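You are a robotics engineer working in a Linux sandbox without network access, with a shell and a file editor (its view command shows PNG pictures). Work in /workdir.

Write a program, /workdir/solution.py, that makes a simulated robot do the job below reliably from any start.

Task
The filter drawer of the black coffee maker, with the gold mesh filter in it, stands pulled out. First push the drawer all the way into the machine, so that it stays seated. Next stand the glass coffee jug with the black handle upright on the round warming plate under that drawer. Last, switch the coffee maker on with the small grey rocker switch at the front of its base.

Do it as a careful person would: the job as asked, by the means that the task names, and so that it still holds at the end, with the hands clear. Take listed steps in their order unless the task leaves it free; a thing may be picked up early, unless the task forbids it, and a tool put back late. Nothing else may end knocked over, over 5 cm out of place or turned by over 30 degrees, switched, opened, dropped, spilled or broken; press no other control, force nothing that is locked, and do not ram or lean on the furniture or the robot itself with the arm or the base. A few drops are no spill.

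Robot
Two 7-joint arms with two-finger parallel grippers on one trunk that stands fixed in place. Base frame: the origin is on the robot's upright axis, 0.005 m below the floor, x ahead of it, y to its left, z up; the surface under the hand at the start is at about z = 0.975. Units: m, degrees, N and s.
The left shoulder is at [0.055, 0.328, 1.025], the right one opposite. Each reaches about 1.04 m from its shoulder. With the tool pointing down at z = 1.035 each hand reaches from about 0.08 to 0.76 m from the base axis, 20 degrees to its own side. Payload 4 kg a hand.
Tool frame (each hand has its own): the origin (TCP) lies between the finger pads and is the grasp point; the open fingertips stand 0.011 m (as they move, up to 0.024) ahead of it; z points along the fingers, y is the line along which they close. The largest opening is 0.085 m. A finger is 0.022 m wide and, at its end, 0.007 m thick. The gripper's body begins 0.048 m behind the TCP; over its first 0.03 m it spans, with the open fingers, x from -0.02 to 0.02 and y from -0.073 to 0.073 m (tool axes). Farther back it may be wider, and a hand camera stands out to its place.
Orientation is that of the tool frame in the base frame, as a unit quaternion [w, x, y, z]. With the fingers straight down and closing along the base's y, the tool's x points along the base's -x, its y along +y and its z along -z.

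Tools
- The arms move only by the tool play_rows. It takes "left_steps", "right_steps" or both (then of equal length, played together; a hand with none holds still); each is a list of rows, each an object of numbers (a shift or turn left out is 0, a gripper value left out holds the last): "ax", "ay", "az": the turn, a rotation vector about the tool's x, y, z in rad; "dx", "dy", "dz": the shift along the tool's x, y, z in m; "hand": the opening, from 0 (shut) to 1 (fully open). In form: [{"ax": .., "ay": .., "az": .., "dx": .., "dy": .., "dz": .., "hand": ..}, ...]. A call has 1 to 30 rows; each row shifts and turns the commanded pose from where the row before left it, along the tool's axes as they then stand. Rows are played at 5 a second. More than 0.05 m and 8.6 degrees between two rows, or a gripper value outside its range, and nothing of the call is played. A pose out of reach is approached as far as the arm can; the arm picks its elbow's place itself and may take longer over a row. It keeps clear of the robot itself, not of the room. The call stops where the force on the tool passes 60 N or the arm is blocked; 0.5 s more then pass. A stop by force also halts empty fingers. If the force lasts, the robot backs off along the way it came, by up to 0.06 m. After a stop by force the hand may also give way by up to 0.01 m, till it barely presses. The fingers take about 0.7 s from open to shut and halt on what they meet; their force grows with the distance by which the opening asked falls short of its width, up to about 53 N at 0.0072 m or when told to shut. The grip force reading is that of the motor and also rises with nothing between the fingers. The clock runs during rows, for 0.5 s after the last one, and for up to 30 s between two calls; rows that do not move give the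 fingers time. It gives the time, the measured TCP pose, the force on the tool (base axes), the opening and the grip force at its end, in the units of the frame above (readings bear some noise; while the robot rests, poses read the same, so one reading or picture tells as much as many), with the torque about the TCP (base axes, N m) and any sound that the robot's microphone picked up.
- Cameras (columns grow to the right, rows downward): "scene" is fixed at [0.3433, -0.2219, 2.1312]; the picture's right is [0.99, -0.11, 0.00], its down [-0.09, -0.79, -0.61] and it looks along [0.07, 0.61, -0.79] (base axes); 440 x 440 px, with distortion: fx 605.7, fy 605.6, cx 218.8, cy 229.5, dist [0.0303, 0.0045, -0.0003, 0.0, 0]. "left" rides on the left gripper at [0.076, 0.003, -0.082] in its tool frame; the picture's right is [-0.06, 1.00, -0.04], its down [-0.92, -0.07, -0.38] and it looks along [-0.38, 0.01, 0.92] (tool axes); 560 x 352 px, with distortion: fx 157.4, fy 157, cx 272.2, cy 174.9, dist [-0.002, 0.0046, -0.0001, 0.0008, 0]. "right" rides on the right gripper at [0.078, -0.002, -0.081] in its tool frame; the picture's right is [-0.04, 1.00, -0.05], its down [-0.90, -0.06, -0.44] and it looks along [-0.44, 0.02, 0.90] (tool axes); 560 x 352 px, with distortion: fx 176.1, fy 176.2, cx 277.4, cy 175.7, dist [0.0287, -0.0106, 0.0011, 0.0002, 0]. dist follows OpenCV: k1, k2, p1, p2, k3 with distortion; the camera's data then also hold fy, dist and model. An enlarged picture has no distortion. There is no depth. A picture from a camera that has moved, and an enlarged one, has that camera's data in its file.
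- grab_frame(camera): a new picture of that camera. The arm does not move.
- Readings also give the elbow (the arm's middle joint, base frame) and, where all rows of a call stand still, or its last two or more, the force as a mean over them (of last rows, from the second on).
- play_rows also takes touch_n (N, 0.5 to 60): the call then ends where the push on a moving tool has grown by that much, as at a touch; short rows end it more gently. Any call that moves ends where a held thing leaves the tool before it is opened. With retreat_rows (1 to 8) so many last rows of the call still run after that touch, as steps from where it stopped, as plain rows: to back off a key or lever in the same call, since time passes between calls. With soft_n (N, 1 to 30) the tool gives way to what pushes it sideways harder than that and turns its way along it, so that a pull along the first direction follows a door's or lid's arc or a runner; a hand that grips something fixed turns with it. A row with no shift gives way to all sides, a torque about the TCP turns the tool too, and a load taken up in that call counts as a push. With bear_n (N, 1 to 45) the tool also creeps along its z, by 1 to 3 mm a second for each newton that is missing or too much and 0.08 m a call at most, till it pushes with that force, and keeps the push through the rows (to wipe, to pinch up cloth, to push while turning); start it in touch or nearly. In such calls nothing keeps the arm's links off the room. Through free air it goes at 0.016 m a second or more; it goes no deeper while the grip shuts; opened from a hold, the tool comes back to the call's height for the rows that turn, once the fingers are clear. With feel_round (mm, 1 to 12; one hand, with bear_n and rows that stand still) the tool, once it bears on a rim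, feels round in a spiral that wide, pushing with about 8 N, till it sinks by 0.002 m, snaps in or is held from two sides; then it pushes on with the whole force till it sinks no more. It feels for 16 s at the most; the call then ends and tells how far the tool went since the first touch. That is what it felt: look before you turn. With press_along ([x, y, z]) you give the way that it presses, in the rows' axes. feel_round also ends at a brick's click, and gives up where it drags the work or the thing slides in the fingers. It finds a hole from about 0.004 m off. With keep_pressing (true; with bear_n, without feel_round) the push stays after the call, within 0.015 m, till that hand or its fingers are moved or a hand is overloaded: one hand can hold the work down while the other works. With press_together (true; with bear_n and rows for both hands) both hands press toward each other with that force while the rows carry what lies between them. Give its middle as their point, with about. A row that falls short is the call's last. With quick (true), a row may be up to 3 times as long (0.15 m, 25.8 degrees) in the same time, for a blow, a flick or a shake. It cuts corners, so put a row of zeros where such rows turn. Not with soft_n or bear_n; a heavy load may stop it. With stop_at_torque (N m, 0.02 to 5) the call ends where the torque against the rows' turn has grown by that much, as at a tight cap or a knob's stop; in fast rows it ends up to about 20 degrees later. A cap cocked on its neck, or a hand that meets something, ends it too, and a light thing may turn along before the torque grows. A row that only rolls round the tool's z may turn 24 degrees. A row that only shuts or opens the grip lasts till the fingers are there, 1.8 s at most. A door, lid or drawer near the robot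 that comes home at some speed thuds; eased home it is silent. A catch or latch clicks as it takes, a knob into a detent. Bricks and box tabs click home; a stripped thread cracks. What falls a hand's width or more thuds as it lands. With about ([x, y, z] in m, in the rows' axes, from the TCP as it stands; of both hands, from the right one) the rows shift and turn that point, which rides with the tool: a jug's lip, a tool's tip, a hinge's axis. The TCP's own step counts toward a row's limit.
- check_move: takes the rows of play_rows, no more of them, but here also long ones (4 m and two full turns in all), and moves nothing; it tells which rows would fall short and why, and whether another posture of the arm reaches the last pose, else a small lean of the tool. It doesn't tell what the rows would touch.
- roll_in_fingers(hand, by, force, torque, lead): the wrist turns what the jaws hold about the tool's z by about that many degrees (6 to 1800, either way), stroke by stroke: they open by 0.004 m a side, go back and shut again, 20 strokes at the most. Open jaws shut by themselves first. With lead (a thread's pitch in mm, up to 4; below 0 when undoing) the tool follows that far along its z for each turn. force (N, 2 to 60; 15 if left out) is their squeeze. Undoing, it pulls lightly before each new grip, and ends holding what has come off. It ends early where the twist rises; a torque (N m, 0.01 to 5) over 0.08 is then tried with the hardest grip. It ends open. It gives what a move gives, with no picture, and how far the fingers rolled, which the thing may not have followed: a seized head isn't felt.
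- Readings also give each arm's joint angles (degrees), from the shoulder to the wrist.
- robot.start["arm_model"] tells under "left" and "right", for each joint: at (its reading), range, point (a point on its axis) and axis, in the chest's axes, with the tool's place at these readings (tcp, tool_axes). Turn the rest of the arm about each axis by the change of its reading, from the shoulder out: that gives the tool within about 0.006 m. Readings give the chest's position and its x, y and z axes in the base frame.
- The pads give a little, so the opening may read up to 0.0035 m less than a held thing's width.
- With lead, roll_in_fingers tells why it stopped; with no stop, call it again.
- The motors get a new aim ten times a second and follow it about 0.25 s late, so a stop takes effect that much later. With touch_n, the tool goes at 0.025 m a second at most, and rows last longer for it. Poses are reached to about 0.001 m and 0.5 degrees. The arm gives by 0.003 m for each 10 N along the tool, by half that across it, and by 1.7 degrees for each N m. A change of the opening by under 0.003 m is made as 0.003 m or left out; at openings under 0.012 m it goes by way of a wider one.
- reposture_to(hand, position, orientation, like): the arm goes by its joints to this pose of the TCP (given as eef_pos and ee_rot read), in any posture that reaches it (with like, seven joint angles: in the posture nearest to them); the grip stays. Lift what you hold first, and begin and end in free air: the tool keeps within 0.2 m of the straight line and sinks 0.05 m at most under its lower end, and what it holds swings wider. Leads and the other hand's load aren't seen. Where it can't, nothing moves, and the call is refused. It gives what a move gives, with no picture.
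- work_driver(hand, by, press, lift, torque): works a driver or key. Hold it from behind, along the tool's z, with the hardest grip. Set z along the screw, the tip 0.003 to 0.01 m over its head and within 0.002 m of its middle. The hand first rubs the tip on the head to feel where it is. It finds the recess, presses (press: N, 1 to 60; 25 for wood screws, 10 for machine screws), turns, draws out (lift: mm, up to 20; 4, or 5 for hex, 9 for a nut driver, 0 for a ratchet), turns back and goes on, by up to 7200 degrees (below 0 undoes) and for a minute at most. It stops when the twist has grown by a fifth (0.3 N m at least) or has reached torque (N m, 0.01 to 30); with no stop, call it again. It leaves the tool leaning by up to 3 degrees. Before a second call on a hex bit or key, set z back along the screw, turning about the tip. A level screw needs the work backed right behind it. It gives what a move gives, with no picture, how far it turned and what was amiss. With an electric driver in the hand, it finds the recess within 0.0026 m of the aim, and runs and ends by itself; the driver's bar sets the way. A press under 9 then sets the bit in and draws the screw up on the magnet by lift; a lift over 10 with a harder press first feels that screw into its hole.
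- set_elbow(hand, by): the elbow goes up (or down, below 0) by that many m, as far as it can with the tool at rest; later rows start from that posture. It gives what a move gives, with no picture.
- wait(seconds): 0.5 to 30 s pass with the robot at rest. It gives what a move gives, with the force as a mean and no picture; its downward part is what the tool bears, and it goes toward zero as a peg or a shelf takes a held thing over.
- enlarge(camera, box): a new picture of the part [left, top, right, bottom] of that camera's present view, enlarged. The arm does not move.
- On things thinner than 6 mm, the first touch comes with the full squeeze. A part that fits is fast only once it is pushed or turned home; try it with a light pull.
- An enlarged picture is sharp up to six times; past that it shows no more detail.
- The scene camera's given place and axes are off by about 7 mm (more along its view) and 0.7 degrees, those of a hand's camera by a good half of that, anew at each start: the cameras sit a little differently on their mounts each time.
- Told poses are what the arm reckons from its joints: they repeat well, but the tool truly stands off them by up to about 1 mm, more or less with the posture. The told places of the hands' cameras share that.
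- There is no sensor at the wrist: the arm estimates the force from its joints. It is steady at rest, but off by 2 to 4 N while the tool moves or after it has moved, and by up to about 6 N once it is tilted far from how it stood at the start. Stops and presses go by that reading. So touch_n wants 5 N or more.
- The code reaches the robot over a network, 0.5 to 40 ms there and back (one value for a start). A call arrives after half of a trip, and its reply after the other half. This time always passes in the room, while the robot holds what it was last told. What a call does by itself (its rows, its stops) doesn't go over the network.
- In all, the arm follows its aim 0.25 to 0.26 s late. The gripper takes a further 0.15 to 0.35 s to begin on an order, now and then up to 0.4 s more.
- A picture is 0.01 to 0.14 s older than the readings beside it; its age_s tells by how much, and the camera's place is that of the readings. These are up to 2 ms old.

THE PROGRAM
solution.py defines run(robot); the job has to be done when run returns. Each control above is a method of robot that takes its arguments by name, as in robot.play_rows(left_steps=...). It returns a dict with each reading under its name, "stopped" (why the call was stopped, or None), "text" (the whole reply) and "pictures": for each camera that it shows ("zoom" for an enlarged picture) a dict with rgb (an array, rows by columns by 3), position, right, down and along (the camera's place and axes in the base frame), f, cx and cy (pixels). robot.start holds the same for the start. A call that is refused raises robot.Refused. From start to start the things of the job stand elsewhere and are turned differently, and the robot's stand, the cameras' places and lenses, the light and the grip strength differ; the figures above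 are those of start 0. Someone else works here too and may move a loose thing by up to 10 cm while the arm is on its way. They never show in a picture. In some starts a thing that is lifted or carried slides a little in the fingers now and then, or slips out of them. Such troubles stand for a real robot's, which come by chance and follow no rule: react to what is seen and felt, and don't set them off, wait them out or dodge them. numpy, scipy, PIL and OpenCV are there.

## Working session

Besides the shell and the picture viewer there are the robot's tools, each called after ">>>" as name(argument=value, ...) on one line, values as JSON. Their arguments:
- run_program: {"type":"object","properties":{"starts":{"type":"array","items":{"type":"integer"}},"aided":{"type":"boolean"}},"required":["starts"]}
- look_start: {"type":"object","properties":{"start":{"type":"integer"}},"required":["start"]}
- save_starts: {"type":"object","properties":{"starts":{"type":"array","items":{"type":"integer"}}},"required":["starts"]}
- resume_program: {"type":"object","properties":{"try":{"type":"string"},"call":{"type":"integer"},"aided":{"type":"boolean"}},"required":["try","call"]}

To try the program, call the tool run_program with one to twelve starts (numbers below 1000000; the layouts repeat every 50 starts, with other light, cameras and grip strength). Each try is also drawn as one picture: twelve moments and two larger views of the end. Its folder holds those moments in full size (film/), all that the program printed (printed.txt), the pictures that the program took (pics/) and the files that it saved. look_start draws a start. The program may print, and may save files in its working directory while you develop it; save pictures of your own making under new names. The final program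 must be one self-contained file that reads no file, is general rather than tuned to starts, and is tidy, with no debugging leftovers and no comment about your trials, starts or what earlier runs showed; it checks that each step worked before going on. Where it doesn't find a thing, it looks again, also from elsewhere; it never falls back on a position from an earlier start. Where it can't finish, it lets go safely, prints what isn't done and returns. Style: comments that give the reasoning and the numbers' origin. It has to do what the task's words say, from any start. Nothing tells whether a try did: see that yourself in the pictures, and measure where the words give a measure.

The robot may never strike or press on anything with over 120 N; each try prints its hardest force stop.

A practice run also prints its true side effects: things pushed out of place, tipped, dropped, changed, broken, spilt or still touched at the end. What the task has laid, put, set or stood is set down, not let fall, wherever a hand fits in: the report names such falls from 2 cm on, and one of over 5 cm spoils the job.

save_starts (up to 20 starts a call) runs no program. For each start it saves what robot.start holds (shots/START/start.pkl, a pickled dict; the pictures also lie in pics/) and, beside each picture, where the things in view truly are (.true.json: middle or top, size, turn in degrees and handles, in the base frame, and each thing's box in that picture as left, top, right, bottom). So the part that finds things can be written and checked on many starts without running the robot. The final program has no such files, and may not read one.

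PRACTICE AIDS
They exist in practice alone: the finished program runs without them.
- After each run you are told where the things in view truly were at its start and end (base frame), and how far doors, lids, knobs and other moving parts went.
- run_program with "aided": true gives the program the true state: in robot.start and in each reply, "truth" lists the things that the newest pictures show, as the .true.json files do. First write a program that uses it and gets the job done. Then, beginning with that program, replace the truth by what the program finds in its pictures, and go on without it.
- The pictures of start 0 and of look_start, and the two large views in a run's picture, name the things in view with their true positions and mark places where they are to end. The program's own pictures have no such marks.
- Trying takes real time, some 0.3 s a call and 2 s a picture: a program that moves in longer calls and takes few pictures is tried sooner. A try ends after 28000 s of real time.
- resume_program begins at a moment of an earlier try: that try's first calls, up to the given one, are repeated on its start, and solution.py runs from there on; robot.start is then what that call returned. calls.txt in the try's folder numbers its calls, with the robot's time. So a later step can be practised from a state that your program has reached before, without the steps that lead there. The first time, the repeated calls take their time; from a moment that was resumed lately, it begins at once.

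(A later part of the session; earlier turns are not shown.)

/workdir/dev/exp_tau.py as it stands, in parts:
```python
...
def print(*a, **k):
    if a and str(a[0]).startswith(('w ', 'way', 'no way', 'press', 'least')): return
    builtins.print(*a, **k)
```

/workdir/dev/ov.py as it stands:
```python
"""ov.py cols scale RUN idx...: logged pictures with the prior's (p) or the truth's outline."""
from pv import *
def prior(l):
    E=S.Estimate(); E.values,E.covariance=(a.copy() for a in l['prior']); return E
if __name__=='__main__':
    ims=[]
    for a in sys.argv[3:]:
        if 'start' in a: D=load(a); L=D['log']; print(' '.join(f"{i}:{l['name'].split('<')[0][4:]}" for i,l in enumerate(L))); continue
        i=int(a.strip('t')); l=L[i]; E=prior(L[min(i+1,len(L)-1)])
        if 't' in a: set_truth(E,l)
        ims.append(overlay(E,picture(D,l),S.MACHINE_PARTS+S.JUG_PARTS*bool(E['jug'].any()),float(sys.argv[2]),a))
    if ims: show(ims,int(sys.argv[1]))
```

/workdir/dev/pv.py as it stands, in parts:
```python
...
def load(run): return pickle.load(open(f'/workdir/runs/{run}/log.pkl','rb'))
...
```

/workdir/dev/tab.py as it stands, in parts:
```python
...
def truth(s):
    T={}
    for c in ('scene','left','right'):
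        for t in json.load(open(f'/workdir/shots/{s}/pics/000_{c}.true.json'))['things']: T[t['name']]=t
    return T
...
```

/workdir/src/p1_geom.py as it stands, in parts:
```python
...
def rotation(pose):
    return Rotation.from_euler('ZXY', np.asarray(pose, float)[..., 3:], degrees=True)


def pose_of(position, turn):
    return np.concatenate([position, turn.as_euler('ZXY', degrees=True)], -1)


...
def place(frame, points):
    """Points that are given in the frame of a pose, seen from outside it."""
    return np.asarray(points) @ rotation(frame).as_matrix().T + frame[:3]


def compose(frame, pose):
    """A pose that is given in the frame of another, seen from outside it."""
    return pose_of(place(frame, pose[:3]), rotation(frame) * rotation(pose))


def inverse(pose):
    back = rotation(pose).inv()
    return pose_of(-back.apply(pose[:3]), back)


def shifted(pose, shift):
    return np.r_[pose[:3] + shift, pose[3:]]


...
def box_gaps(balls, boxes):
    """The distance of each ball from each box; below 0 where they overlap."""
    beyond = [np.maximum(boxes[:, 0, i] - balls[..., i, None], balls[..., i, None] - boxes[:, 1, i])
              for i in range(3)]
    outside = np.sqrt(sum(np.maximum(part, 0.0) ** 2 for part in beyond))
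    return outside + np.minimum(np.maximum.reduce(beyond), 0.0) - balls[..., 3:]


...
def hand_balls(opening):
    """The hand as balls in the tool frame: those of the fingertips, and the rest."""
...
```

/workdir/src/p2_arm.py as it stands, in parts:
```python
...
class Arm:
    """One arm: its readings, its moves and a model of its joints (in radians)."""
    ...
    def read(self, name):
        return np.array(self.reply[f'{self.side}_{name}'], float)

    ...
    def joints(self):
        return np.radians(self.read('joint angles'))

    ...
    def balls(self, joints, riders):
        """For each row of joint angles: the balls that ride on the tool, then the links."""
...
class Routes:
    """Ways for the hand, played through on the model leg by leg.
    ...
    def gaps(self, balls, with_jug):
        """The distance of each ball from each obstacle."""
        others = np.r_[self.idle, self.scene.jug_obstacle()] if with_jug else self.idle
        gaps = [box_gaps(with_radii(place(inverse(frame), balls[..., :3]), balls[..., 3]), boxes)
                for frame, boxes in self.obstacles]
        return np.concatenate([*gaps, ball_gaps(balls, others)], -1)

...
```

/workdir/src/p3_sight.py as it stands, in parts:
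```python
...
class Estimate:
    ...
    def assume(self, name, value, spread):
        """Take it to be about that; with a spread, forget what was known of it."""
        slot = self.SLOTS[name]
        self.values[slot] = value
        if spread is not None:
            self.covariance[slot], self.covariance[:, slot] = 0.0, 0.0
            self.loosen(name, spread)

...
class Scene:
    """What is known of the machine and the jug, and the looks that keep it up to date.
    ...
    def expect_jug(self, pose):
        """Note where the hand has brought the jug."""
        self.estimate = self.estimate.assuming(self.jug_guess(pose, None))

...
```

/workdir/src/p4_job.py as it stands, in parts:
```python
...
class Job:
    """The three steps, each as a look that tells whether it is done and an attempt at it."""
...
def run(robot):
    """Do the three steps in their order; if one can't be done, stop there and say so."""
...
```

```bash
cd /workdir && ls runs | grep -E 'start(37|87)$'; cat runs/041_start87/calls.txt | cut -c1-260; cat dev/why.py; cat dev/fake.py
```

```text
011_start37
012_start87
022_start37
023_start37
025_start37
027_start37
028_start37
039_start37
041_start87
1 0.1 s check_move
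2 1.4 s play_rows
3 4.7 s reposture_to
4 4.7 s enlarge
5 4.9 s enlarge
6 18.6 s enlarge
7 22.3 s enlarge
8 24.7 s enlarge
9 24.8 s enlarge
10 25.0 s check_move
11 26.3 s play_rows
12 30.5 s reposture_to
13 30.5 s enlarge
14 30.7 s enlarge
15 43.1 s enlarge
16 47.0 s enlarge
17 49.4 s enlarge
18 49.5 s enlarge
19 49.8 s check_move
20 52.5 s play_rows
21 53.6 s play_rows
22 53.6 s enlarge
23 55.6 s enlarge
24 55.7 s enlarge
25 57.9 s play_rows
26 58.1 s check_move
27 59.4 s play_rows
28 61.3 s play_rows
import sys,collections; sys.path.insert(0,'/workdir/dev')
import fake; from fake import *
OB=['BASE','COLUMN','TANK','HEAD','DRAWER','PULL','wall','counter','cabinet','cabhandle','mat','potlid','ornam','rack']
REST=['body']*3+['wrist']*3+['camera']*2+['module']*2+['plug']*2+['knuckle']*6+['wristj']+['fore']*4+['elbow']+['upper']*3
C=collections.Counter(); last={}
def gauge(self,balls_now,with_jug):
    allowance=np.maximum(0.0,2*self.LEAST_GAP-self.gaps(balls_now,with_jug))
    def f(balls):
        g=self.gaps(balls,with_jug)+allowance; n=g.shape[1]; nb=len(self.scene.obstacles())
        names=REST if n==len(REST) else ['tip']*12+REST if n==len(REST)+12 else ['jug']*n
        for r,ok in zip(g,last['ok'] if len(last.get('ok',()))==len(g) else [True]*len(g)):
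            if ok and r.min()<self.LEAST_GAP:
                i,j=np.unravel_index(r.argmin(),r.shape); C[names[i],OB[j] if j<len(OB) else 'zone' if j<nb else 'idle' if j<nb+len(self.idle) else 'JUG']+=1
        return g.min((1,2))
    return f
S.Routes.gauge=gauge
_f=S.Arm.follow
def follow(self,j,p,limited=True):
    q,ok=_f(self,j,p,limited); last['ok']=ok if limited else ()
    if limited:
        for x in q[~ok]: C['reach',tuple(int(i)+1 for i in np.flatnonzero(np.abs(x-self.limits).min(0)<0.01))]+=1
    return q,ok
S.Arm.follow=follow
LEGS=[]; _a=S.Routes.add_leg
def add_leg(self,goals,*a):
    C.clear(); r=_a(self,goals,*a); f=sys._getframe(2)
    LEGS.append(f"   {sys._getframe(1).f_code.co_name}@{f.f_code.co_name}:{f.f_lineno} {len(goals)}->{len(r.ways)} "+' '.join(f'{k[0]}/{k[1]}:{v}' for k,v in C.most_common(5))); return r
S.Routes.add_leg=add_leg
name=sys.argv[1]; _p=getattr(S.Job,name)
def p(self,*a):
    LEGS.clear(); w=_p(self,*a)
    if w is None:
        j=S.compose(S.inverse(self.scene.machine),self.scene.jug) if self.scene.jug is not None else np.zeros(6)
        last['msg']=(j[:2]/self.scene.scale,round(j[3]),'k %.2f'%self.scene.scale,self.scene.machine[:4],np.degrees(self.arm.joints).round(),S.compose(S.inverse(self.scene.machine),self.arm.pose),'\n'+'\n'.join(LEGS))
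    return w
setattr(S.Job,name,p)
for n in sys.argv[2:]:
    last.pop('msg',0); one(fake.case(n)); print(n,*last.get('msg',()))
"""Offline kinematic stand-in for the robot, to test the planner."""
import sys,pickle,time,io,contextlib,numpy as np
sys.path.insert(0,'/workdir/dev')
from tab import truth
src=''.join(open('/workdir/'+f).read() for f in ('src/p0_head.py','src/p1_geom.py','src/p2_arm.py','src/p4_job.py','dev/aided_scene.py'))
import types; S=types.ModuleType('S'); exec(compile(src,'S','exec'),S.__dict__)
S.Job.bear_down=lambda *a:None
class Fake:
    class Refused(Exception): pass
    def __init__(s,n,jug=None):
        s.start=pickle.load(open(f'/workdir/shots/{n}/start.pkl','rb')); s.now=dict(s.start); s.T=truth(n)
        s.arms={k:S.Arm(s,k) for k in('left','right')}
        s.m,s.k,_,s.jug,_=S.true_state(s.T); s.hold=None
        if jug is not None: s.jug=np.r_[S.place(s.m,s.k*np.r_[jug[:2],0]),s.m[3]+jug[2],0,0]
    def truth(s):
        h=np.radians(s.jug[3]); c=s.T['coffee carafe']
        c.update(centre=s.jug[:3]+0.0235*s.k*np.array([np.cos(h),np.sin(h),0]),yaw=s.jug[3]+90,foot_top_z=[s.jug[2],0]); return s.T
    def reposture_to(s,hand,position,orientation,like):
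        a=s.arms[hand]; a.reply=s.now; s.gap(a,np.linspace(a.joints,np.radians(like),20))
        s.now=dict(s.now); s.now.update({hand+'_eef_pos':position,hand+'_ee_rot':orientation,hand+'_joint angles':like}); return s.now
    def gap(s,a,q):
        b=a.balls(q,S.hand_balls(a.opening)[1]); b[...,:3]=S.place(S.inverse(s.m),b[...,:3]); g=S.box_gaps(b,s.k*np.array(S.KITCHEN))
        if g.min()<s.least[0]: s.least=(round(g.min(),3),[int(x) for x in np.unravel_index(g.argmin(),g.shape)[1:]])
    least=(1,0)
    def check_move(s,**k): return {'text':''}
    def play_rows(s,left_steps=None,right_steps=None,**o):
        side='left' if left_steps else 'right'; a=s.arms[side]; a.reply=s.now; p=a.pose; q=a.joints[None]; w=a.opening
        for r in left_steps or right_steps:
            g=lambda *k:[r.get(x,0) for x in k]
            assert np.linalg.norm(g('dx','dy','dz'))<=0.05 and np.degrees(np.linalg.norm(g('ax','ay','az')))<8.6
            p=S.compose(p,S.pose_of(g('dx','dy','dz'),S.Rotation.from_rotvec(g('ax','ay','az'))))
            q,ok=a.follow(q,p[None])
            if not ok[0]: q,ok=a.follow(q,p[None])
            if not ok[0]: print('SHORT',p,np.degrees(q).round())
            s.gap(a,q)
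            tip=S.place(S.inverse(s.m),S.place(p,(0,0,0.024)))/s.k
            dr=s.T['filter drawer']
            if abs(tip[2]-0.285)<0.02 and abs(tip[1])<0.03 and tip[0]>-0.099:
                dr['handles']=[np.array(dr['handles'][0])-np.array(dr['axis'])*dr['now']]; dr['now']=0
            if tip[2]<0.048 and tip[0]>-0.112: s.T['coffee maker switch']={'now':12}
            if s.hold is not None: s.jug=S.compose(p,s.hold)
            if 'hand' in r:
                w=r['hand']*0.085; s.hold=None
                l=S.place(S.inverse(s.jug),p[:3])/s.k
                if w==0 and np.hypot(*l[:2])<0.11 and 0.1<l[2]<0.16:
                    s.hold=S.compose(S.inverse(p),s.jug); w=s.k*(0.007 if np.hypot(*l[:2])<0.07 else 0.014)
                elif w>0: s.jug[2]=s.m[2]+(0.043*s.k if s.jug[2]>s.m[2]+0.02 else 0)
        s.now=dict(s.now); s.now.update({side+'_eef_pos':p[:3],side+'_ee_rot':np.roll(S.rotation(p).as_quat(),1),side+'_joint angles':np.degrees(q[0]),side+'_gripper_width':w,'stopped':None})
        return s.now
def one(a):
    n,jug=a; o=io.StringIO(); t=time.time()
    with contextlib.redirect_stdout(o): f=Fake(n,jug); j=S.compose(S.inverse(f.m),f.jug); S.run(f)
    return f'== {n} jug {j[:2]/f.k} {j[3]:.0f}  {time.time()-t:.0f}s {f.least[0]} {f.least[1]} '+o.getvalue().replace('no way 0;','-').replace('\n',' | ')+'\n'
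def case(n):
    n=int(n)
    if n<40: return n,None
    r=np.random.default_rng(n)
    while True:
        j=np.array([r.uniform(-0.39,-0.17),r.uniform(-0.08,0.048),r.uniform(-180,180)]); h=j[:2]+0.115*np.array([np.cos(np.radians(j[2])),np.sin(np.radians(j[2]))])
        if h[1]<0.12 and h[0]<-0.094 and h[1]>-0.18: return n%40,j
if __name__=='__main__':
    from multiprocessing import Pool
    with Pool(2) as P:
        for r in P.imap(one,[case(n) for n in sys.argv[1:]]): print(r,end='',flush=True)
```

View /workdir/runs/041_start87/film.png

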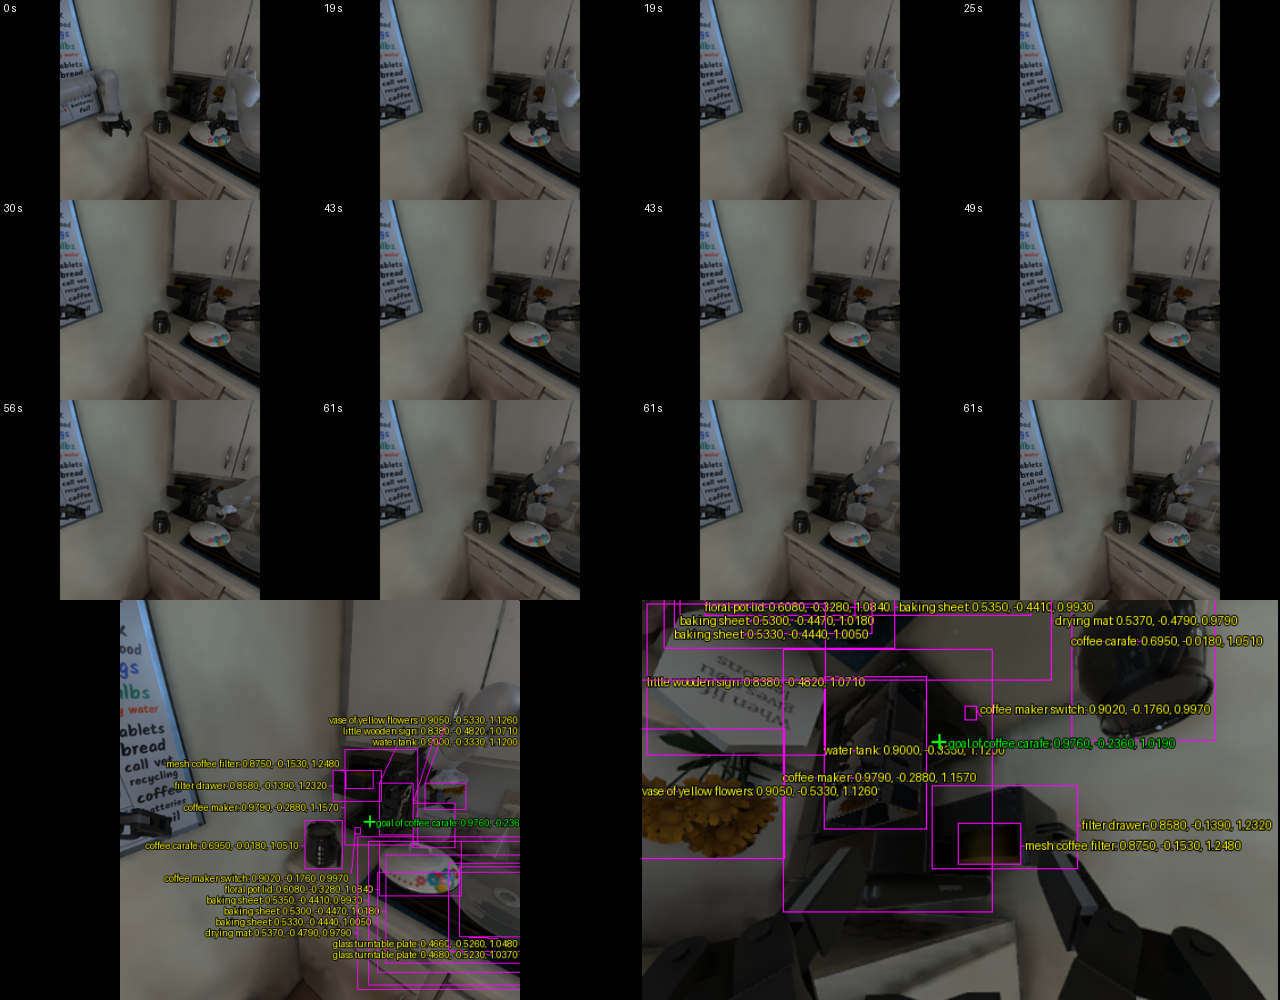

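```bash
cd /workdir && cat dev/aided_scene.py; cat dev/tab.py; cat dev/fk.sh; cat dev/ed.py; cat dev/replay.py
```

```text
import pickle, time
np.set_printoptions(precision=3, suppress=True, linewidth=200)
LOG = []
def true_state(T):
    dr = T['filter drawer']; c = T['coffee carafe']
    a = -np.array(dr['axis']); a /= np.linalg.norm(a)
    k = dr['shut_open'][1] / 0.133
    if 'warming plate' in T:
        k = (dr['handles'][0][2] - T['warming plate']['top'][2]) / 0.235
    o = np.array(dr['handles'][0]) + a * (dr['now'] + 0.108 * k); o[2] -= 0.278 * k
    h = c['yaw'] - 90; d = np.array([np.cos(np.radians(h)), np.sin(np.radians(h)), 0])
    jug = np.r_[(np.array(c['centre']) - 0.0235 * k * d)[:2], c['foot_top_z'][0], h, 0, 0]
    sw = T.get('coffee maker switch', {'now': -12})['now']
    return np.r_[o, np.degrees(np.arctan2(a[1], a[0])), 0, 0], k, dr['now'] / k, jug, sw

class Scene:
    def __init__(s): s.machine = np.zeros(6); s.jug = None; s.T = {}; s.rocker = -12
    @property
    def yaw(s): return s.machine[3]
    @property
    def inward(s): return rotation(s.machine).apply((1, 0, 0))
    def point(s, *p): return place(s.machine, s.scale * np.array(p, float))
    def local(s, p): return place(inverse(s.machine), p) / s.scale
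    def obstacles(s):
        if not s.machine.any(): return np.array(UNSEEN)
        out = np.array(((s.drawer, 0, 0), (0, 0, 0)))
        boxes = [BASE, COLUMN, TANK, HEAD, DRAWER_FRONT - out, PULL - out, *KITCHEN]
        return s.scale * np.array(boxes + [JUG_ZONE] * (s.jug is None))
    def jug_obstacle(s):
        if s.jug is None: return np.zeros((0, 4))
        b = jug_balls(s.scale); return np.c_[place(s.jug, b[:, :3]), b[:, 3]]
    def shot(s, arm, name, pts=None):
        c0 = arm.robot.start['pictures'][arm.side]
        if not hasattr(arm.robot, 'enlarge'): s.T = arm.robot.truth(); return
        p0 = pose_of(arm.robot.start[arm.side + '_eef_pos'], Rotation.from_quat(np.roll(arm.robot.start[arm.side + '_ee_rot'], -1)))
        box = [0, 0, 560, 352]
        if pts is not None:
            d = (place(p0, place(inverse(arm.pose), pts)) - c0['position']) @ np.array([c0['right'], c0['down'], c0['along']]).T
            uv = np.clip(c0['f'] * d[:, :2] / np.maximum(d[:, 2:], 0.01) + (c0['cx'], c0['cy']), 0, (560, 352))
            sz = np.array((560, 352)); sc = np.clip((np.ptp(uv, axis=0) / sz).max() * 1.1, 1 / 6, 1)
            lo = np.clip((uv.min(0) + uv.max(0)) / 2 - sc * sz / 2, 0, sz - sc * sz)
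            box = [int(v) for v in np.r_[lo, lo + sc * sz]]
        r = arm.robot.enlarge(camera=arm.side, box=box)
        if not s.T: s.T = {t['name']: t for t in arm.robot.start['truth']}
        seen = {t['name']: t for t in r['truth']}; s.T.update(seen)
        LOG.append(dict(name=name, side=arm.side, pic=r['pictures']['zoom'], pose=arm.pose, opening=arm.opening, T=dict(s.T), seen=list(seen), box=box))
    def corners(s, box, pad=0.012): return s.point(*[c for c in itertools.product(*(np.array(box) + ((-pad,), (pad,))).T)])
    def set_machine(s): s.machine, s.scale, s.drawer, _, s.rocker = true_state(s.T)
    def pads(s, arm):
        w = arm.opening; t = tip_reach(w)
        s.shot(arm, 'pads', place(arm.pose, list(itertools.product((-0.015, 0.015), (-w / 2 - 0.015, w / 2 + 0.015), (t - 0.04, t + 0.006)))))
    def find_machine(s, arm):
        s.shot(arm, 'survey'); s.set_machine(); s.see_machine(arm); return True
    def see_machine(s, arm):
        s.shot(arm, 'base', s.corners(((-0.1, -0.158, 0), (0.08, 0.078, 0.043))))
        s.shot(arm, 'drawer', s.corners(((-0.115 - s.drawer, -0.08, 0.233), (-0.08, 0.078, 0.34))))
        s.pads(arm); s.set_machine()
    def jugshot(s, arm, name):
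        b = s.jug_obstacle(); s.shot(arm, name, np.r_[b[:, :3], place(s.jug, ring(0.07, 0.0, 8)), place(s.jug, ring(0.075, 0.15, 8))])
    def find_jug(s, arm):
        if not getattr(s, 'viewed', False): s.shot(arm, 'jug_any'); s.viewed = True; j = true_state(s.T)[3]
        else: s.shot(arm, 'jug_search'); s.viewed = False; j = true_state(s.T)[3]
        if s.viewed and s.local(j[:3])[2] < 0.02 and not getattr(s, 'known', False): return False
        s.known = True; s.viewed = False
        s.jug = j; s.jugshot(arm, 'jug_zoom'); return True
    def see_jug(s, arm):
        s.jugshot(arm, 'jug_near'); j = true_state(s.T)[3]
        ok = extent(difference(j, s.jug), 0.01, 8) < 1; s.jug = j
        if not ok: s.known = False
        return ok
    def see_held_jug(s, arm):
        s.jugshot(arm, 'jug_held'); s.pads(arm); c = s.T['coffee carafe']
        if LOG: print('w %.1f %.0fN tilt' % (1e3 * arm.opening, arm.read('grip_force')), c['tilt'], 'z %.0f' % (1e3 * (c['foot_top_z'][0] - s.machine[2])), end='; ')
        return False
    def see_switch(s, arm):
        s.shot(arm, 'sw_full')
        s.shot(arm, 'sw_base', s.corners(((-0.1, -0.158, 0), (0.0, 0.078, 0.043))))
        s.shot(arm, 'switch', s.corners(((-0.1, -0.06, 0), (-0.09, 0.02, 0.043)), 0.005)); s.set_machine()

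_press = Job.press
def press(self, direction, depth, force):
    before = self.arm.read('contact_force'); F = []
    for _ in range(round(depth / 0.001)):
        going = self.arm.nudge(0.001 * np.asarray(direction)); F.append((before - self.arm.read('contact_force')) @ direction)
        if not going or F[-1] > force: break
    if hasattr(self.arm.robot, 'enlarge'): print('press', len(F), np.round(F[-7 if direction[2] > 0.1 else -3:], 1))
    return F[-1] > force
Job.press = press
_best = Routes.best
def best(self):
    self.keep(25); w = _best(self)
    if w is None: print('no way', len(self.ways), end='; '); return w
    i = [x is w for x in self.ways].index(True)
    d = {k: v for k, v in vars(w).items() if k in ('change', 'yaw', 'pitch', 'entry', 'heading')}
    if hasattr(w, 'turn'): d['spot'] = w.turn[1] or self.scene.point(*w.pivot); w.spin = w.turn[0]
    if hasattr(w, 'grasp'): d['g'] = (round(w.grasp.thickness * 1000), round(w.grasp.hand[3]), round(wrap(w.grasp.hand[5] - 90).item()))
    if hasattr(w, 'squeeze'): d['g'] = (np.round(w.squeeze.pose[3:]), w.squeeze.closing.round(2), round(w.squeeze.opening * 1e3))
    if hasattr(w, 'spin'): d['spin'] = round(float(w.spin))
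    if 'spot' in d: d['spot'] = self.scene.local(d['spot'])[:2]; d['to'] = round(float((w.jug[3] + w.spin - self.scene.yaw) % 360))
    if i or w.cost > 2 or 'g' in d: print('way', i, '%.1f' % w.cost, 'swing' if w.swing else '', *d.values())
    return w
Routes.best = best
GAPS = []; TR = []
_play = Arm.play
def play(self, rows, **o):
    q0, pose0 = self.joints, self.pose
    r = _play(self, rows, **o); sc = JOB[0].scene
    if not r: print('STOP', self.reply['stopped'][:90])
    if sc.machine.any() and LOG:
        TR.append(dict(pose=self.pose, q=self.joints, q0=q0, pose0=pose0, F=self.read('contact_force'), M=self.read('wrist_torque'), w=self.opening, gf=self.read('grip_force'), rows=rows, heard=self.reply.get('heard'), clock=self.reply['clock'], T={t['name']: t for t in self.reply['truth'] if 'coffee' in t['name'] or 'drawer' in t['name']}))
        b = self.balls(self.joints[None], np.zeros((0, 4)))[0]; b[:, :3] = place(inverse(sc.machine), b[:, :3])
        GAPS.append(box_gaps(b, sc.scale * np.array(KITCHEN)).min() + 0.015)
    return r
Arm.play = play
JOB = []
_init = Job.__init__
def init(self, robot): _init(self, robot); JOB[:] = [self]
Job.__init__ = init
_run = run
def run(robot):
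    try: _run(robot)
    finally:
        if GAPS: print('least link gap %.3f' % min(GAPS))
        if LOG: pickle.dump(dict(start=robot.start, log=LOG, tr=TR), open('log.pkl', 'wb'))
import pickle,json,glob,numpy as np
np.set_printoptions(precision=3,suppress=True,linewidth=200)
def truth(s):
    T={}
    for c in ('scene','left','right'):
        for t in json.load(open(f'/workdir/shots/{s}/pics/000_{c}.true.json'))['things']: T[t['name']]=t
    return T
if __name__=='__main__':
  for s in range(40):
    d=pickle.load(open(f'shots/{s}/start.pkl','rb'))
    T=truth(s)
    dr=T['filter drawer'];c=T['coffee carafe'];p=T.get('warming plate');sw=T.get('coffee maker switch')
    h=np.array(c['handles'][0])-c['centre']
    a=-np.array(dr['axis']); k=dr['shut_open'][1]/0.133
    R=np.array([a,[-a[1],a[0],0],[0,0,1]])
    hs=np.array(dr['handles'][0])+a*dr['now']; o=hs.copy(); o[2]=c['foot_top_z'][0]
    o+=a*0.108*k
    loc=lambda q:(R@(np.array(q)-o))/k
    print(s,'o',o,'k %.3f yaw %.1f'%(k,np.degrees(np.arctan2(a[1],a[0]))),'now %.3f'%(dr['now']/k),'car',loc(c['centre'])[:2],'%.3f'%(c['size'][2]/k),'h %.0f'%np.degrees(np.arctan2(h[1],h[0])),'sw',loc(sw['handles'][0]) if sw else None,sw and sw['now'],'L',np.round(d['left_eef_pos'],2),'R',np.round(d['right_eef_pos'],2))
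#!/bin/bash
cd /workdir; OMP_NUM_THREADS=1 timeout 400 python3 dev/fake.py "$@" > /tmp/f.txt;  sed 's/way 0 //g; s/Not done:[^(]*/ND/' /tmp/f.txt | cut -c1-230
def sub(path, old, new):
    s=open(path).read(); assert s.count(old)==1,(path,old[:60],s.count(old)); open(path,'w').write(s.replace(old,new))
def between(path,a,b,new):
    s=open(path).read(); i=s.index(a); j=s.index(b,i) if b else len(s); open(path,'w').write(s[:i]+new+s[j:])
H,G,A,P,J=(f'/workdir/src/{f}.py' for f in ('p0_head','p1_geom','p2_arm','p3_sight','p4_job'))
"""Replay all logged looks with the present code: replay.py [kinds] [run prefixes]"""
from ov import *
import os
from scipy.ndimage import uniform_filter1d
def set_smooth(n):
    def edges(self, picture, marks, steps):
        across = marks.points[:, None] + (marks.normals * steps[:, None])[:, None] * self.OFFSETS[:, None]
        rise = uniform_filter1d(np.nan_to_num(np.gradient(picture.sample(marks.level, across), axis=1)),n,axis=0)
        return np.where(marks.shades[:, None] * rise > 0, 0.0, rise ** 2)
    S.Estimate.edges=edges
def errors(sc,T):
    m,k,d,j,r=true_state(T); c=T['coffee carafe']
    e=S.place(S.inverse(m),sc.point(-0.09,0,0.04))-k*np.array((-0.09,0,0.04)); cen=S.place(sc.jug,sc.scale*np.array((0.0235,0,0.0745)))
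    return [1e3*np.linalg.norm(e),sc.machine[3]-m[3],1e3*(sc.drawer-d),1e3*np.linalg.norm((cen-c['centre'])[:2]),float(S.wrap(sc.jug[3]-j[3])),sc.rocker-r,1e3*(S.place(sc.jug,k*S.ring(0.053,0,24))[:,2].min()-c['foot_top_z'][0]),np.hypot(*sc.jug[4:])-c['tilt']]
def items(prefixes,kinds):
    out=[]
    for p in sorted(glob.glob('/workdir/runs/*/log.pkl')):
        r=p.split('/')[-2]
        if not r.startswith(tuple(prefixes)): continue
        L=load(r)['log']; i=0
        while i<len(L):
            nm=L[i]['name'].split('<'); n={'see_machine':3,'find_jug':2,'find_machine':2}.get(nm[0],1)
            kind={'see_machine':'M','find_jug':'F','see_base':'B','see_rocker':'R','find_machine':'S'}.get(nm[0]) or ('H' if 'see_held_jug' in nm else 'J' if 'jug' in nm[0] else '?')
            if kind in kinds and 'filter drawer' in L[i]['T']: out.append((kind,r,i))
            i+=n
    return out
CACHE={}
def one(a):
    kind,r,i=a
    if r not in CACHE: CACHE.clear(); CACHE[r]=load(r)
    D=CACHE[r]; L=D['log']; l=L[i]; sc=S.Scene(); sc.estimate=prior(l); sc.jug_known=bool(sc.estimate['jug'].any()); arm=replay_arm(D,*L[i:i+5]); SHARES[:]=[[0]]; sc.last=sc.estimate
    if kind=='J': ok=sc.see_jug(arm,sc.jug_guess(sc.jug,(0.006, 0.006, 0.002, 6, 0, 0)))
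    elif kind=='H': ok=sc.see_held_jug(arm,S.compose(S.inverse(sc.jug),arm.pose))
    elif kind=='B': ok=sc.see_base(arm,0.004 if 'push' in l['name'] else 0.002 if 'squeeze' in l['name'] else 0.008)
    else: ok=getattr(sc,{'M':'see_machine','F':'find_jug','R':'see_rocker','S':'find_machine'}[kind])(arm)
    if not ok: sc.estimate=sc.last
    one.sc=sc
    return [ok,min(SHARES[-1]),*errors(sc,l['T'])]
COLS={'M':[2,3,4],'S':[2,3,4],'B':[2,3],'F':[5,6],'J':[5,6,8],'H':[5,6,8,9],'R':[7]}
if __name__=='__main__':
    if os.environ.get('SM'): set_smooth(int(os.environ['SM']))
    I=items(sys.argv[2:],sys.argv[1]); R=np.array(pmap(one,I),float)
    for k in sys.argv[1]:
        sel=[j for j,x in enumerate(I) if x[0]==k]; X=R[sel]; g=X[X[:,0]>0]
        if not sel: continue
        print(k,len(X),'ok',len(g),'share',np.percentile(g[:,1],(0,10,50)),'err50/90/100',*(np.percentile(np.abs(g[:,c]),(50,90,100)).round(1) for c in COLS[k]))
        print('   ',*(f"{I[j][1][:3]}/{I[j][1][9:]}#{I[j][2]}{'' if R[j,0] else '!'}:{R[j,1]:.2f},"+','.join(f'{R[j,c]:.0f}' for c in COLS[k]) for j in sel if not R[j,0] or np.abs(R[j,COLS[k]]).max()>5))
```

```bash
cd /workdir && cat > dev/fake.py <<'EOF'
"""Offline kinematic stand-in for the robot, to test the planner."""
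import sys,pickle,time,io,contextlib,numpy as np
sys.path.insert(0,'/workdir/dev')
from tab import truth
import glob, types
src=''.join(open(f).read() for f in sorted(glob.glob('/workdir/src/p[0-4]*.py')))
S=types.ModuleType('S'); exec(compile(src,'S','exec'),S.__dict__)
def true_state(T):
    dr = T['filter drawer']; c = T['coffee carafe']
    a = -np.array(dr['axis']); a /= np.linalg.norm(a)
    k = dr['shut_open'][1] / 0.133
    o = np.array(dr['handles'][0]) + a * (dr['now'] + 0.108 * k); o[2] -= 0.278 * k
    h = c['yaw'] - 90; d = np.array([np.cos(np.radians(h)), np.sin(np.radians(h)), 0])
    jug = np.r_[(np.array(c['centre']) - 0.0235 * k * d)[:2], o[2], h, 0, 0]
    return np.r_[o, np.degrees(np.arctan2(a[1], a[0])), 0, 0], k, dr['now'] / k, jug
S.Job.bear_down=lambda *a:None
def set_machine(sc,arm,*a):
    f=arm.robot; e=sc.estimate
    e.assume('scale',f.k,None); e.assume('machine',S.shifted(f.m,(0,0,-S.COUNTER_HEIGHT*f.k)),None); e.assume('drawer',f.d,None); e.assume('rocker',f.r,None)
    if sc.kitchen is None: sc.kitchen=sc.machine
    return True
def find_jug(sc,arm):
    f=arm.robot
    if not sc.jug_known and not getattr(sc,'viewed',False): sc.viewed=True; return False
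    sc.expect_jug(f.jug); sc.jug_known=True; return True
for n in ('find_machine','see_machine','see_base','see_rocker'): setattr(S.Scene,n,set_machine)
S.Scene.see_pads=lambda *a:None
S.Scene.find_jug=find_jug
S.Scene.jug_in_place=lambda sc,arm:(sc.expect_jug(arm.robot.jug),True)[1]
S.Scene.see_held_jug=lambda sc,arm,hold:(sc.expect_jug(arm.robot.jug),True)[1]
_best=S.Routes.best
def best(self):
    w=_best(self); n=len(self.ways)
    if w is None: print('-',end=' '); return w
    tag='turn%.0f'%w.turn[0] if hasattr(w,'turn') else 'place%d'%w.heading if hasattr(w,'grasp') else 'sq' if hasattr(w,'squeeze') else 'push%d/%d'%(w.yaw,w.pitch) if hasattr(w,'pitch') else None
    if tag: print(tag+('s' if w.swing else ''),'c%.1f'%w.cost,'' if n>=25 else 'n%d'%n,end='; ')
    return w
S.Routes.best=best
class Fake:
    class Refused(Exception): pass
    def __init__(s,n,jug=None,move=None):
        s.start=pickle.load(open(f'/workdir/shots/{n}/start.pkl','rb')); s.now=dict(s.start)
        s.arms={k:S.Arm(s,k) for k in('left','right')}
        s.m,s.k,s.d,s.jug=true_state(truth(n)); s.hold=None; s.r=-12
        if jug is None: j=S.compose(S.inverse(s.m),s.jug); jug=np.r_[j[:2]/s.k,j[3]]
        if move is not None: s.m=s.m+np.r_[move,0,0]
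        s.jug=np.r_[S.place(s.m,s.k*np.r_[jug[:2],0]),s.m[3]+jug[2],0,0]
    def reposture_to(s,hand,position,orientation,like):
        a=s.arms[hand]; a.reply=s.now; s.gap(a,np.linspace(a.joints,np.radians(like),20))
        s.now=dict(s.now); s.now.update({hand+'_eef_pos':position,hand+'_ee_rot':orientation,hand+'_joint angles':like,'stopped':None}); return s.now
    def gap(s,a,q):
        b=a.balls(q,S.hand_balls(a.opening)[1]); b[...,:3]=S.place(S.inverse(s.m),b[...,:3]); g=S.box_gaps(b,s.k*np.array(S.KITCHEN))
        if g.min()<s.least[0]: s.least=(round(g.min(),3),[int(x) for x in np.unravel_index(g.argmin(),g.shape)[1:]])
    least=(1,0)
    def check_move(s,**k): return {'text':''}
    def play_rows(s,left_steps=None,right_steps=None,**o):
        side='left' if left_steps else 'right'; a=s.arms[side]; a.reply=s.now; p=a.pose; q=a.joints[None]; w=a.opening
        for r in left_steps or right_steps:
            g=lambda *k:[r.get(x,0) for x in k]
            assert np.linalg.norm(g('dx','dy','dz'))<=0.05 and np.degrees(np.linalg.norm(g('ax','ay','az')))<8.6
            p=S.compose(p,S.pose_of(g('dx','dy','dz'),S.Rotation.from_rotvec(g('ax','ay','az'))))
            q,ok=a.follow(q,p[None])
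            if not ok[0]: q,ok=a.follow(q,p[None])
            if not ok[0] and not getattr(s,'short',0): s.short=1; print('SHORT',np.degrees(q).round())
            s.gap(a,q)
            tip=S.place(S.inverse(s.m),S.place(p,(0,0,0.024)))/s.k
            if abs(tip[2]-0.285)<0.02 and abs(tip[1])<0.03 and tip[0]>-0.099: s.d=0
            if tip[2]<0.048 and tip[0]>-0.112: s.r=12
            if s.hold is not None: s.jug=S.compose(p,s.hold)
            if 'hand' in r:
                w=r['hand']*0.085; s.hold=None
                l=S.place(S.inverse(s.jug),p[:3])/s.k
                if w==0 and np.hypot(*l[:2])<0.11 and 0.1<l[2]<0.16:
                    s.hold=S.compose(S.inverse(p),s.jug); w=s.k*(0.007 if np.hypot(*l[:2])<0.07 else 0.014)
                elif w>0: s.jug[2]=s.m[2]+(0.043*s.k if s.jug[2]>s.m[2]+0.015 else 0)
        s.now=dict(s.now); s.now.update({side+'_eef_pos':p[:3],side+'_ee_rot':np.roll(S.rotation(p).as_quat(),1),side+'_joint angles':np.degrees(q[0]),side+'_gripper_width':w,'stopped':None})
        return s.now
def one(a):
    o=io.StringIO(); t=time.time()
    with contextlib.redirect_stdout(o): f=Fake(*case(a)); j=S.compose(S.inverse(f.m),f.jug); S.run(f)
    return f'== {a} L{case(a)[0]} jug {j[:2]/f.k} {j[3]:.0f} {time.time()-t:.0f}s {f.least[0]} '+o.getvalue().replace('\n',' | ')+'\n'
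def case(a):
    """'n': layout n as it is; 'n:seed': the robot's stand jittered; 'n:seed:j': the jug anywhere too."""
    a=a.split(':'); n=int(a[0])
    if len(a)==1: return n,None,None
    r=np.random.default_rng([n,int(a[1])]); move=r.uniform(-1,1,4)*(0.01,0.01,0.01,1.0)
    if len(a)>2 and 'm' in a[2]: move*=(5,5,1,6)
    if len(a)==2 or 'j' not in a[2]: return n,None,move
    while True:
        j=np.array([r.uniform(-0.39,-0.17),r.uniform(-0.08,0.048),r.uniform(-180,180)]); h=j[:2]+0.115*np.array([np.cos(np.radians(j[2])),np.sin(np.radians(j[2]))])
        if h[1]<0.12 and h[0]<-0.094 and h[1]>-0.18: return n,j,move
if __name__=='__main__':
    from multiprocessing import Pool
    with Pool(2) as P:
        for r in P.imap(one,sys.argv[1:]): print(r,end='',flush=True)
EOF
cat > dev/why.py <<'EOF'
import sys,collections; sys.path.insert(0,'/workdir/dev')
import fake; from fake import *
OB=['BASE','COLUMN','TANK','HOUSING','SHOULDER','LID','DRAWER','PULL','wall','counter','cabinet','cabhandle','mat','potlid','ornam','rack']
REST=['body']*3+['wrist']*3+['camera']*2+['module']*2+['plug']*2+['knuckle']*6+['wristj']+['fore']*4+['elbow']+['upper']*3
C=collections.Counter(); last={}
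def gauge(self,balls_now,with_jug):
    allowance=np.maximum(0.0,2*self.LEAST_GAP-self.gaps(balls_now,with_jug))
    def f(balls):
        g=self.gaps(balls,with_jug)+allowance; n=g.shape[1]; nb=sum(len(b) for _,b in self.obstacles)
        names=REST if n==len(REST) else ['tip']*12+REST if n==len(REST)+12 else ['jug']*n
        for r,ok in zip(g,last['ok'] if len(last.get('ok',()))==len(g) else [True]*len(g)):
            if ok and r.min()<self.LEAST_GAP:
                i,j=np.unravel_index(r.argmin(),r.shape); C[names[i],OB[j] if j<len(OB) else 'zone' if j<nb else 'idle' if j<nb+len(self.idle) else 'JUG']+=1
        return g.min((1,2))
    return f
S.Routes.gauge=gauge
_f=S.Arm.follow
def follow(self,j,p,limited=True):
    q,ok=_f(self,j,p,limited); last['ok']=ok if limited else ()
    if limited:
        for x in q[~ok]: C['reach',tuple(int(i)+1 for i in np.flatnonzero(np.abs(x-self.limits).min(0)<0.01))]+=1
        C['straight','']+=int((ok&(np.abs(q[:,5])<=0.12)).sum())
    return q,ok
S.Arm.follow=follow
LEGS=[]; _a=S.Routes.add_leg
def add_leg(self,goals,*a):
    C.clear(); r=_a(self,goals,*a); f=sys._getframe(2)
    LEGS.append(f"   {sys._getframe(1).f_code.co_name}@{f.f_code.co_name}:{f.f_lineno} {len(goals)}->{len(r.ways)} "+' '.join(f'{k[0]}/{k[1]}:{v}' for k,v in C.most_common(6) if v)); return r
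S.Routes.add_leg=add_leg
name=sys.argv[1]; _p=getattr(S.Job,name)
import os
def p(self,*a):
    LEGS.clear(); w=_p(self,*a)
    if w is None or os.environ.get('ALL'):
        j=S.compose(S.inverse(self.scene.machine),self.scene.jug)
        last['msg']=(j[:2]/self.scene.scale,round(j[3]),'k %.2f'%self.scene.scale,self.scene.machine[:4],np.degrees(self.arm.joints).round(),S.compose(S.inverse(self.scene.machine),self.arm.pose),'\n'+'\n'.join(LEGS))
    return w
setattr(S.Job,name,p)
for n in sys.argv[2:]:
    last.pop('msg',0); print(one(n),*last.get('msg',()))
EOF
cat > /tmp/t.py <<'EOF'
import sys; sys.path.insert(0,'/workdir/dev')
from fake import *
for n in range(40):
    m,k,d,j=true_state(truth(n)); r=S.inverse(m); jj=S.compose(S.inverse(m),j)
    print(n,m[:4].round(2),'k%.2f'%k,'robot',(r[:2]).round(2),'jug',(jj[:2]/k).round(2),round(jj[3]))
EOF
python3 /tmp/t.py; dev/fk.sh 37 37:1 37:2 37:3 37:4 37:5 37:6 37:7
```

```text
0 [ 0.68  0.44  0.97 -0.  ] k1.00 robot [-0.68 -0.44] jug [-0.33  0.04] -27
1 [0.69 0.52 0.85 4.  ] k0.88 robot [-0.72 -0.47] jug [-0.25 -0.07] -169
2 [ 0.77  0.38  0.96 -5.14] k0.98 robot [-0.73 -0.45] jug [-0.37 -0.02] 10
3 [ 0.75  0.38  0.87 -5.14] k0.90 robot [-0.72 -0.44] jug [-0.33  0.  ] 165
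4 [ 0.73  0.38  0.99 -5.14] k1.02 robot [-0.7  -0.44] jug [-0.36 -0.05] -27
5 [0.63 0.52 0.89 6.34] k0.91 robot [-0.69 -0.45] jug [-0.36 -0.01] 119
6 [0.72 0.48 0.86 5.14] k0.88 robot [-0.76 -0.41] jug [-0.34  0.04] -142
7 [ 0.79  0.42  0.86 -4.57] k0.88 robot [-0.75 -0.49] jug [-0.3   0.01] -117
8 [0.71 0.44 0.99 0.57] k1.01 robot [-0.71 -0.44] jug [-0.2  -0.04] 153
9 [0.69 0.51 0.97 4.  ] k0.98 robot [-0.72 -0.46] jug [-0.35  0.02] -85
10 [0.69 0.42 0.86 1.72] k0.88 robot [-0.7 -0.4] jug [-0.17  0.02] -104
11 [ 0.77  0.45  0.97 -1.72] k0.99 robot [-0.75 -0.47] jug [-0.21 -0.07] 9
12 [ 0.69  0.4   0.86 -0.57] k0.88 robot [-0.69 -0.41] jug [-0.35  0.01] -65
13 [ 0.78  0.44  0.98 -1.72] k1.01 robot [-0.76 -0.47] jug [-0.26  0.  ] 15
14 [ 0.74  0.37  0.85 -5.71] k0.88 robot [-0.7  -0.44] jug [-0.24  0.01] 21
15 [0.66 0.48 0.97 2.86] k0.99 robot [-0.69 -0.45] jug [-0.21 -0.03] 137
16 [0.67 0.5  0.86 2.86] k0.88 robot [-0.69 -0.47] jug [-0.39  0.03] -66
17 [0.7  0.48 0.86 5.71] k0.89 robot [-0.75 -0.41] jug [-0.2  -0.03] 73
18 [ 0.75  0.38  0.98 -6.91] k1.00 robot [-0.69 -0.47] jug [-0.31 -0.01] 27
19 [0.7  0.54 0.84 4.57] k0.86 robot [-0.74 -0.48] jug [-0.22 -0.01] 116
20 [ 0.72  0.44  0.87 -0.57] k0.89 robot [-0.72 -0.44] jug [-0.22 -0.06] 116
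21 [ 0.8   0.39  0.89 -1.15] k0.92 robot [-0.79 -0.4 ] jug [-0.24 -0.01] -18
22 [ 0.81  0.36  0.9  -3.43] k0.91 robot [-0.78 -0.4 ] jug [-0.37 -0.05] 40
23 [ 0.81  0.37  0.88 -2.29] k0.89 robot [-0.79 -0.4 ] jug [-0.3   0.01] 166
24 [ 0.68  0.44  0.87 -0.57] k0.88 robot [-0.67 -0.45] jug [-0.27 -0.03] -100
25 [ 0.73  0.42  0.97 -0.  ] k0.98 robot [-0.73 -0.42] jug [-0.22 -0.  ] 172
26 [ 0.8   0.4   0.85 -5.14] k0.86 robot [-0.76 -0.47] jug [-0.29  0.01] -90
27 [ 0.75  0.39  0.89 -4.57] k0.90 robot [-0.72 -0.45] jug [-0.3  -0.03] 34
28 [ 0.76  0.4   0.88 -1.15] k0.89 robot [-0.76 -0.42] jug [-0.25 -0.06] -17
29 [0.66 0.49 0.89 5.14] k0.91 robot [-0.7  -0.43] jug [-0.24  0.01] -35
30 [ 0.8   0.36  0.88 -5.71] k0.91 robot [-0.76 -0.44] jug [-0.37 -0.02] 98
31 [ 0.73  0.43  0.98 -1.15] k1.01 robot [-0.72 -0.44] jug [-0.22 -0.04] 102
32 [0.66 0.52 0.86 4.57] k0.89 robot [-0.7  -0.46] jug [-0.31 -0.  ] -39
33 [ 0.78  0.38  0.86 -5.77] k0.88 robot [-0.74 -0.46] jug [-0.32  0.03] 6
34 [0.71 0.49 0.86 5.14] k0.89 robot [-0.75 -0.43] jug [-0.26 -0.05] 169
35 [ 0.67  0.44  0.89 -0.  ] k0.90 robot [-0.67 -0.44] jug [-0.22 -0.05] 96
36 [ 0.71  0.41  0.88 -2.29] k0.92 robot [-0.69 -0.44] jug [-0.35 -0.03] -56
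37 [  0.98  -0.24   0.98 -39.29] k1.00 robot [-0.9  -0.44] jug [-0.35  0.01] -106
38 [0.71 0.51 0.96 5.14] k0.98 robot [-0.76 -0.44] jug [-0.21  0.05] 168
39 [0.66 0.51 0.89 4.57] k0.92 robot [-0.7  -0.46] jug [-0.21  0.02] 64
== 37 L37 jug [-0.349  0.013] -106 4s -0.002 push30/30 c2.3 n12; - turn-44 c11.2 n15; place210 c2.3 ; sq c1.6 ; 
== 37:1 L37 jug [-0.349  0.013] -106 4s -0.009 push10/20 c2.1 n12; - turn-44 c10.3 n15; place210 c2.3 ; sq c1.4 ; 
== 37:2 L37 jug [-0.349  0.013] -106 4s -0.003 push30/30 c2.3 n9; - turn-44 c10.9 n18; place210 c2.3 ; sq c1.6 n23; 
== 37:3 L37 jug [-0.349  0.013] -106 4s 0.003 push30/30 c2.3 n9; - turn-44 c10.3 n18; place210 c2.3 ; sq c2.2 n18; 
== 37:4 L37 jug [-0.349  0.013] -106 4s -0.005 push10/20 c2.1 n12; SHORT [[ 29.  58.  59.   2.  -4.  74. 132.]] | - turn-44 c10.9 n15; place210 c2.3 ; sq c1.2 ; 
== 37:5 L37 jug [-0.349  0.013] -106 4s -0.005 push30/30 c2.3 n12; - turn-44 c10.3 n15; place210 c2.3 ; sq c1.9 ; 
== 37:6 L37 jug [-0.349  0.013] -106 4s -0.009 push20/30 c1.7 n15; SHORT [[ 24.  55.  51.   2. -13.  75. 145.]] | - turn-44 c10.9 n15; place210 c2.3 ; sq c1.1 n16; 
== 37:7 L37 jug [-0.349  0.013] -106 3s 0.01 push30/30 c2.3 n9; SHORT [[ 21.  54.  46.   2. -19.  70. 155.]] | - turn-44 c12.9 n6; place210 c2.3 ; - ND(the hand has no way to the switch). | 
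```

```bash
cd /workdir && cat > dev/why_log.py <<'EOF'
"""why_log.py PLAN RUN TRINDEX : the planner from a logged state."""
import sys; sys.path.insert(0,'/workdir/dev')
plan,run,idx=sys.argv[1:4]; del sys.argv[2:]
from why import *
D=pickle.load(open(f'/workdir/runs/{run}/log.pkl','rb')); t=D['tr'][int(idx)]
l=[l for l in D['log'] if l['clock']<=t['clock']][-1]
f=Fake(int(run.split('start')[1])%50); f.start=D['start']; job=S.Job(f)
if l['side']!='left': job.arm,job.idle_arm=job.idle_arm,job.arm
def setarm(arm,t):
    s=arm.side; arm.reply=dict(f.start); arm.reply.update({s+'_eef_pos':t['pose'][:3],s+'_ee_rot':np.roll(S.rotation(t['pose']).as_quat(),1),s+'_joint angles':np.degrees(t['q']),s+'_gripper_width':t['w']})
setarm(job.arm,t)
sc=job.scene; sc.estimate.values=l['prior'][0].copy(); sc.kitchen=sc.machine; sc.jug_known=bool(sc.estimate['jug'].any())
for x in D['tr']: print(np.degrees(x['q0']).round(),np.degrees(x['q']).round(),x['pose'].round(2))
getattr(job,plan)(); print(*last.get('msg',()))
EOF
ALL=1 python3 dev/why_log.py plan_pushing 041_start87 4; ALL=1 python3 dev/why.py plan_pushing 37
```

```text
[-16.  23. -49.  70.  17.  94. 151.] [-10.  25. -48.  49.  20. 112. 152.] [  0.48   0.22   1.22   0.11  -0.23 179.66]
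[  1. -32. -14.  86.  12.  80. 156.] [  1. -32. -14.  86.  12.  80. 156.] [  0.31   0.29   1.36   9.85   0.05 131.03]
[  39.   25.   67.   72.  -23.   97. -158.] [  31.   26.   65.   52.  -26.  114. -160.] [  0.5   -0.34   1.22  -0.    -0.11 179.89]
[ -37.  -38.  -14.   86.  -26.   83. -166.] [ -37.  -38.  -14.   86.  -26.   83. -166.] [  0.31  -0.25   1.36  -0.01   0.26 130.97]
[ -37.  -38.  -14.   86.  -26.   83. -166.] [ -42.    2.  -42.   92.  -24.   33. -150.] [  0.63  -0.27   1.26  15.37  -0.07 123.26]
[ -42.    2.  -42.   92.  -24.   33. -150.] [ -42.    2.  -42.   92.  -23.   33. -150.] [  0.63  -0.27   1.26  15.37  -0.09 123.16]
[ -42.    2.  -42.   92.  -23.   33. -150.] [ -42.    2.  -42.   92.  -23.   33. -150.] [  0.63  -0.27   1.26  15.37  -0.09 123.16]
[ -42.    2.  -42.   92.  -23.   33. -150.] [ -21.   14.  -34.   60.    4.   63. -174.] [  0.66  -0.26   1.31  15.04  -0.02 134.94]
[ -21.   14.  -34.   60.    4.   63. -174.] [ -21.   14.  -34.   60.    4.   63. -174.] [  0.66  -0.26   1.31  15.    -0.13 134.95]
- [-0.904 -0.438] 40 k 1.00 [  0.979  -0.241   0.975 -39.694] [ -42.    2.  -42.   92.  -24.   33. -150.] [ -0.252  -0.248   0.282  55.068  -0.074 123.26 ] 
   extend@approach:518 48->48 
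   extend@approach:522 3->3 
   extend@approach:525 18->0 reach/(7,):12 reach/(4, 6):3 reach/(4,):3
   extend@approach:522 3->3 
   extend@approach:525 18->3 reach/(7,):9 reach/(6, 7):3 reach/(6,):3
   extend@approach:530 48->0 reach/(7,):48
== 37 L37 jug [-0.349  0.013] -106 4s -0.002 push30/30 c2.3 n12; - turn-44 c11.2 n15; place210 c2.3 ; sq c1.6 ; 
 [-0.905 -0.436] 39 k 1.00 [  0.976  -0.235   0.977 -39.289] [ 58.  28.  56.  44.  -4.  78. 151.] [ -0.319  -0.119   0.338  25.     -0.    135.   ] 
   extend@approach:518 48->48 
   extend@approach:522 3->3 
   extend@approach:525 18->0 reach/(4,):15 reach/(7,):3
   extend@approach:522 3->3 
   extend@approach:525 18->9 reach/(6,):6 reach/(6, 7):3
   extend@approach:530 48->18 reach/(4,):30
   extend@approach:530 18->18 
   extend@plan_pushing:1318 18->18 
   extend@plan_pushing:1320 18->12 reach/(4,):6
```

```bash
cd /workdir && cat > dev/fk.sh <<'EOF'
#!/bin/bash
cd /workdir; OMP_NUM_THREADS=1 timeout 560 python3 dev/fake.py "$@" > /tmp/f.txt; echo "$(wc -l < /tmp/f.txt) cases, $(grep -c 'Not done' /tmp/f.txt) not done, $(grep -c SHORT /tmp/f.txt) short, $(grep -o 'turn' /tmp/f.txt | wc -l) turns"; grep -E "${SHOW:-Not done|SHORT}" /tmp/f.txt | sed 's/Not done:[^(]*/ND/' | cut -c1-230 | head -${N:-25}
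EOF
dev/fk.sh $(for n in $(seq 0 39); do echo $n:1:j $n:2:j $n:3:j; done)
```

```text
43 cases, 0 not done, 0 short, 41 turns
```

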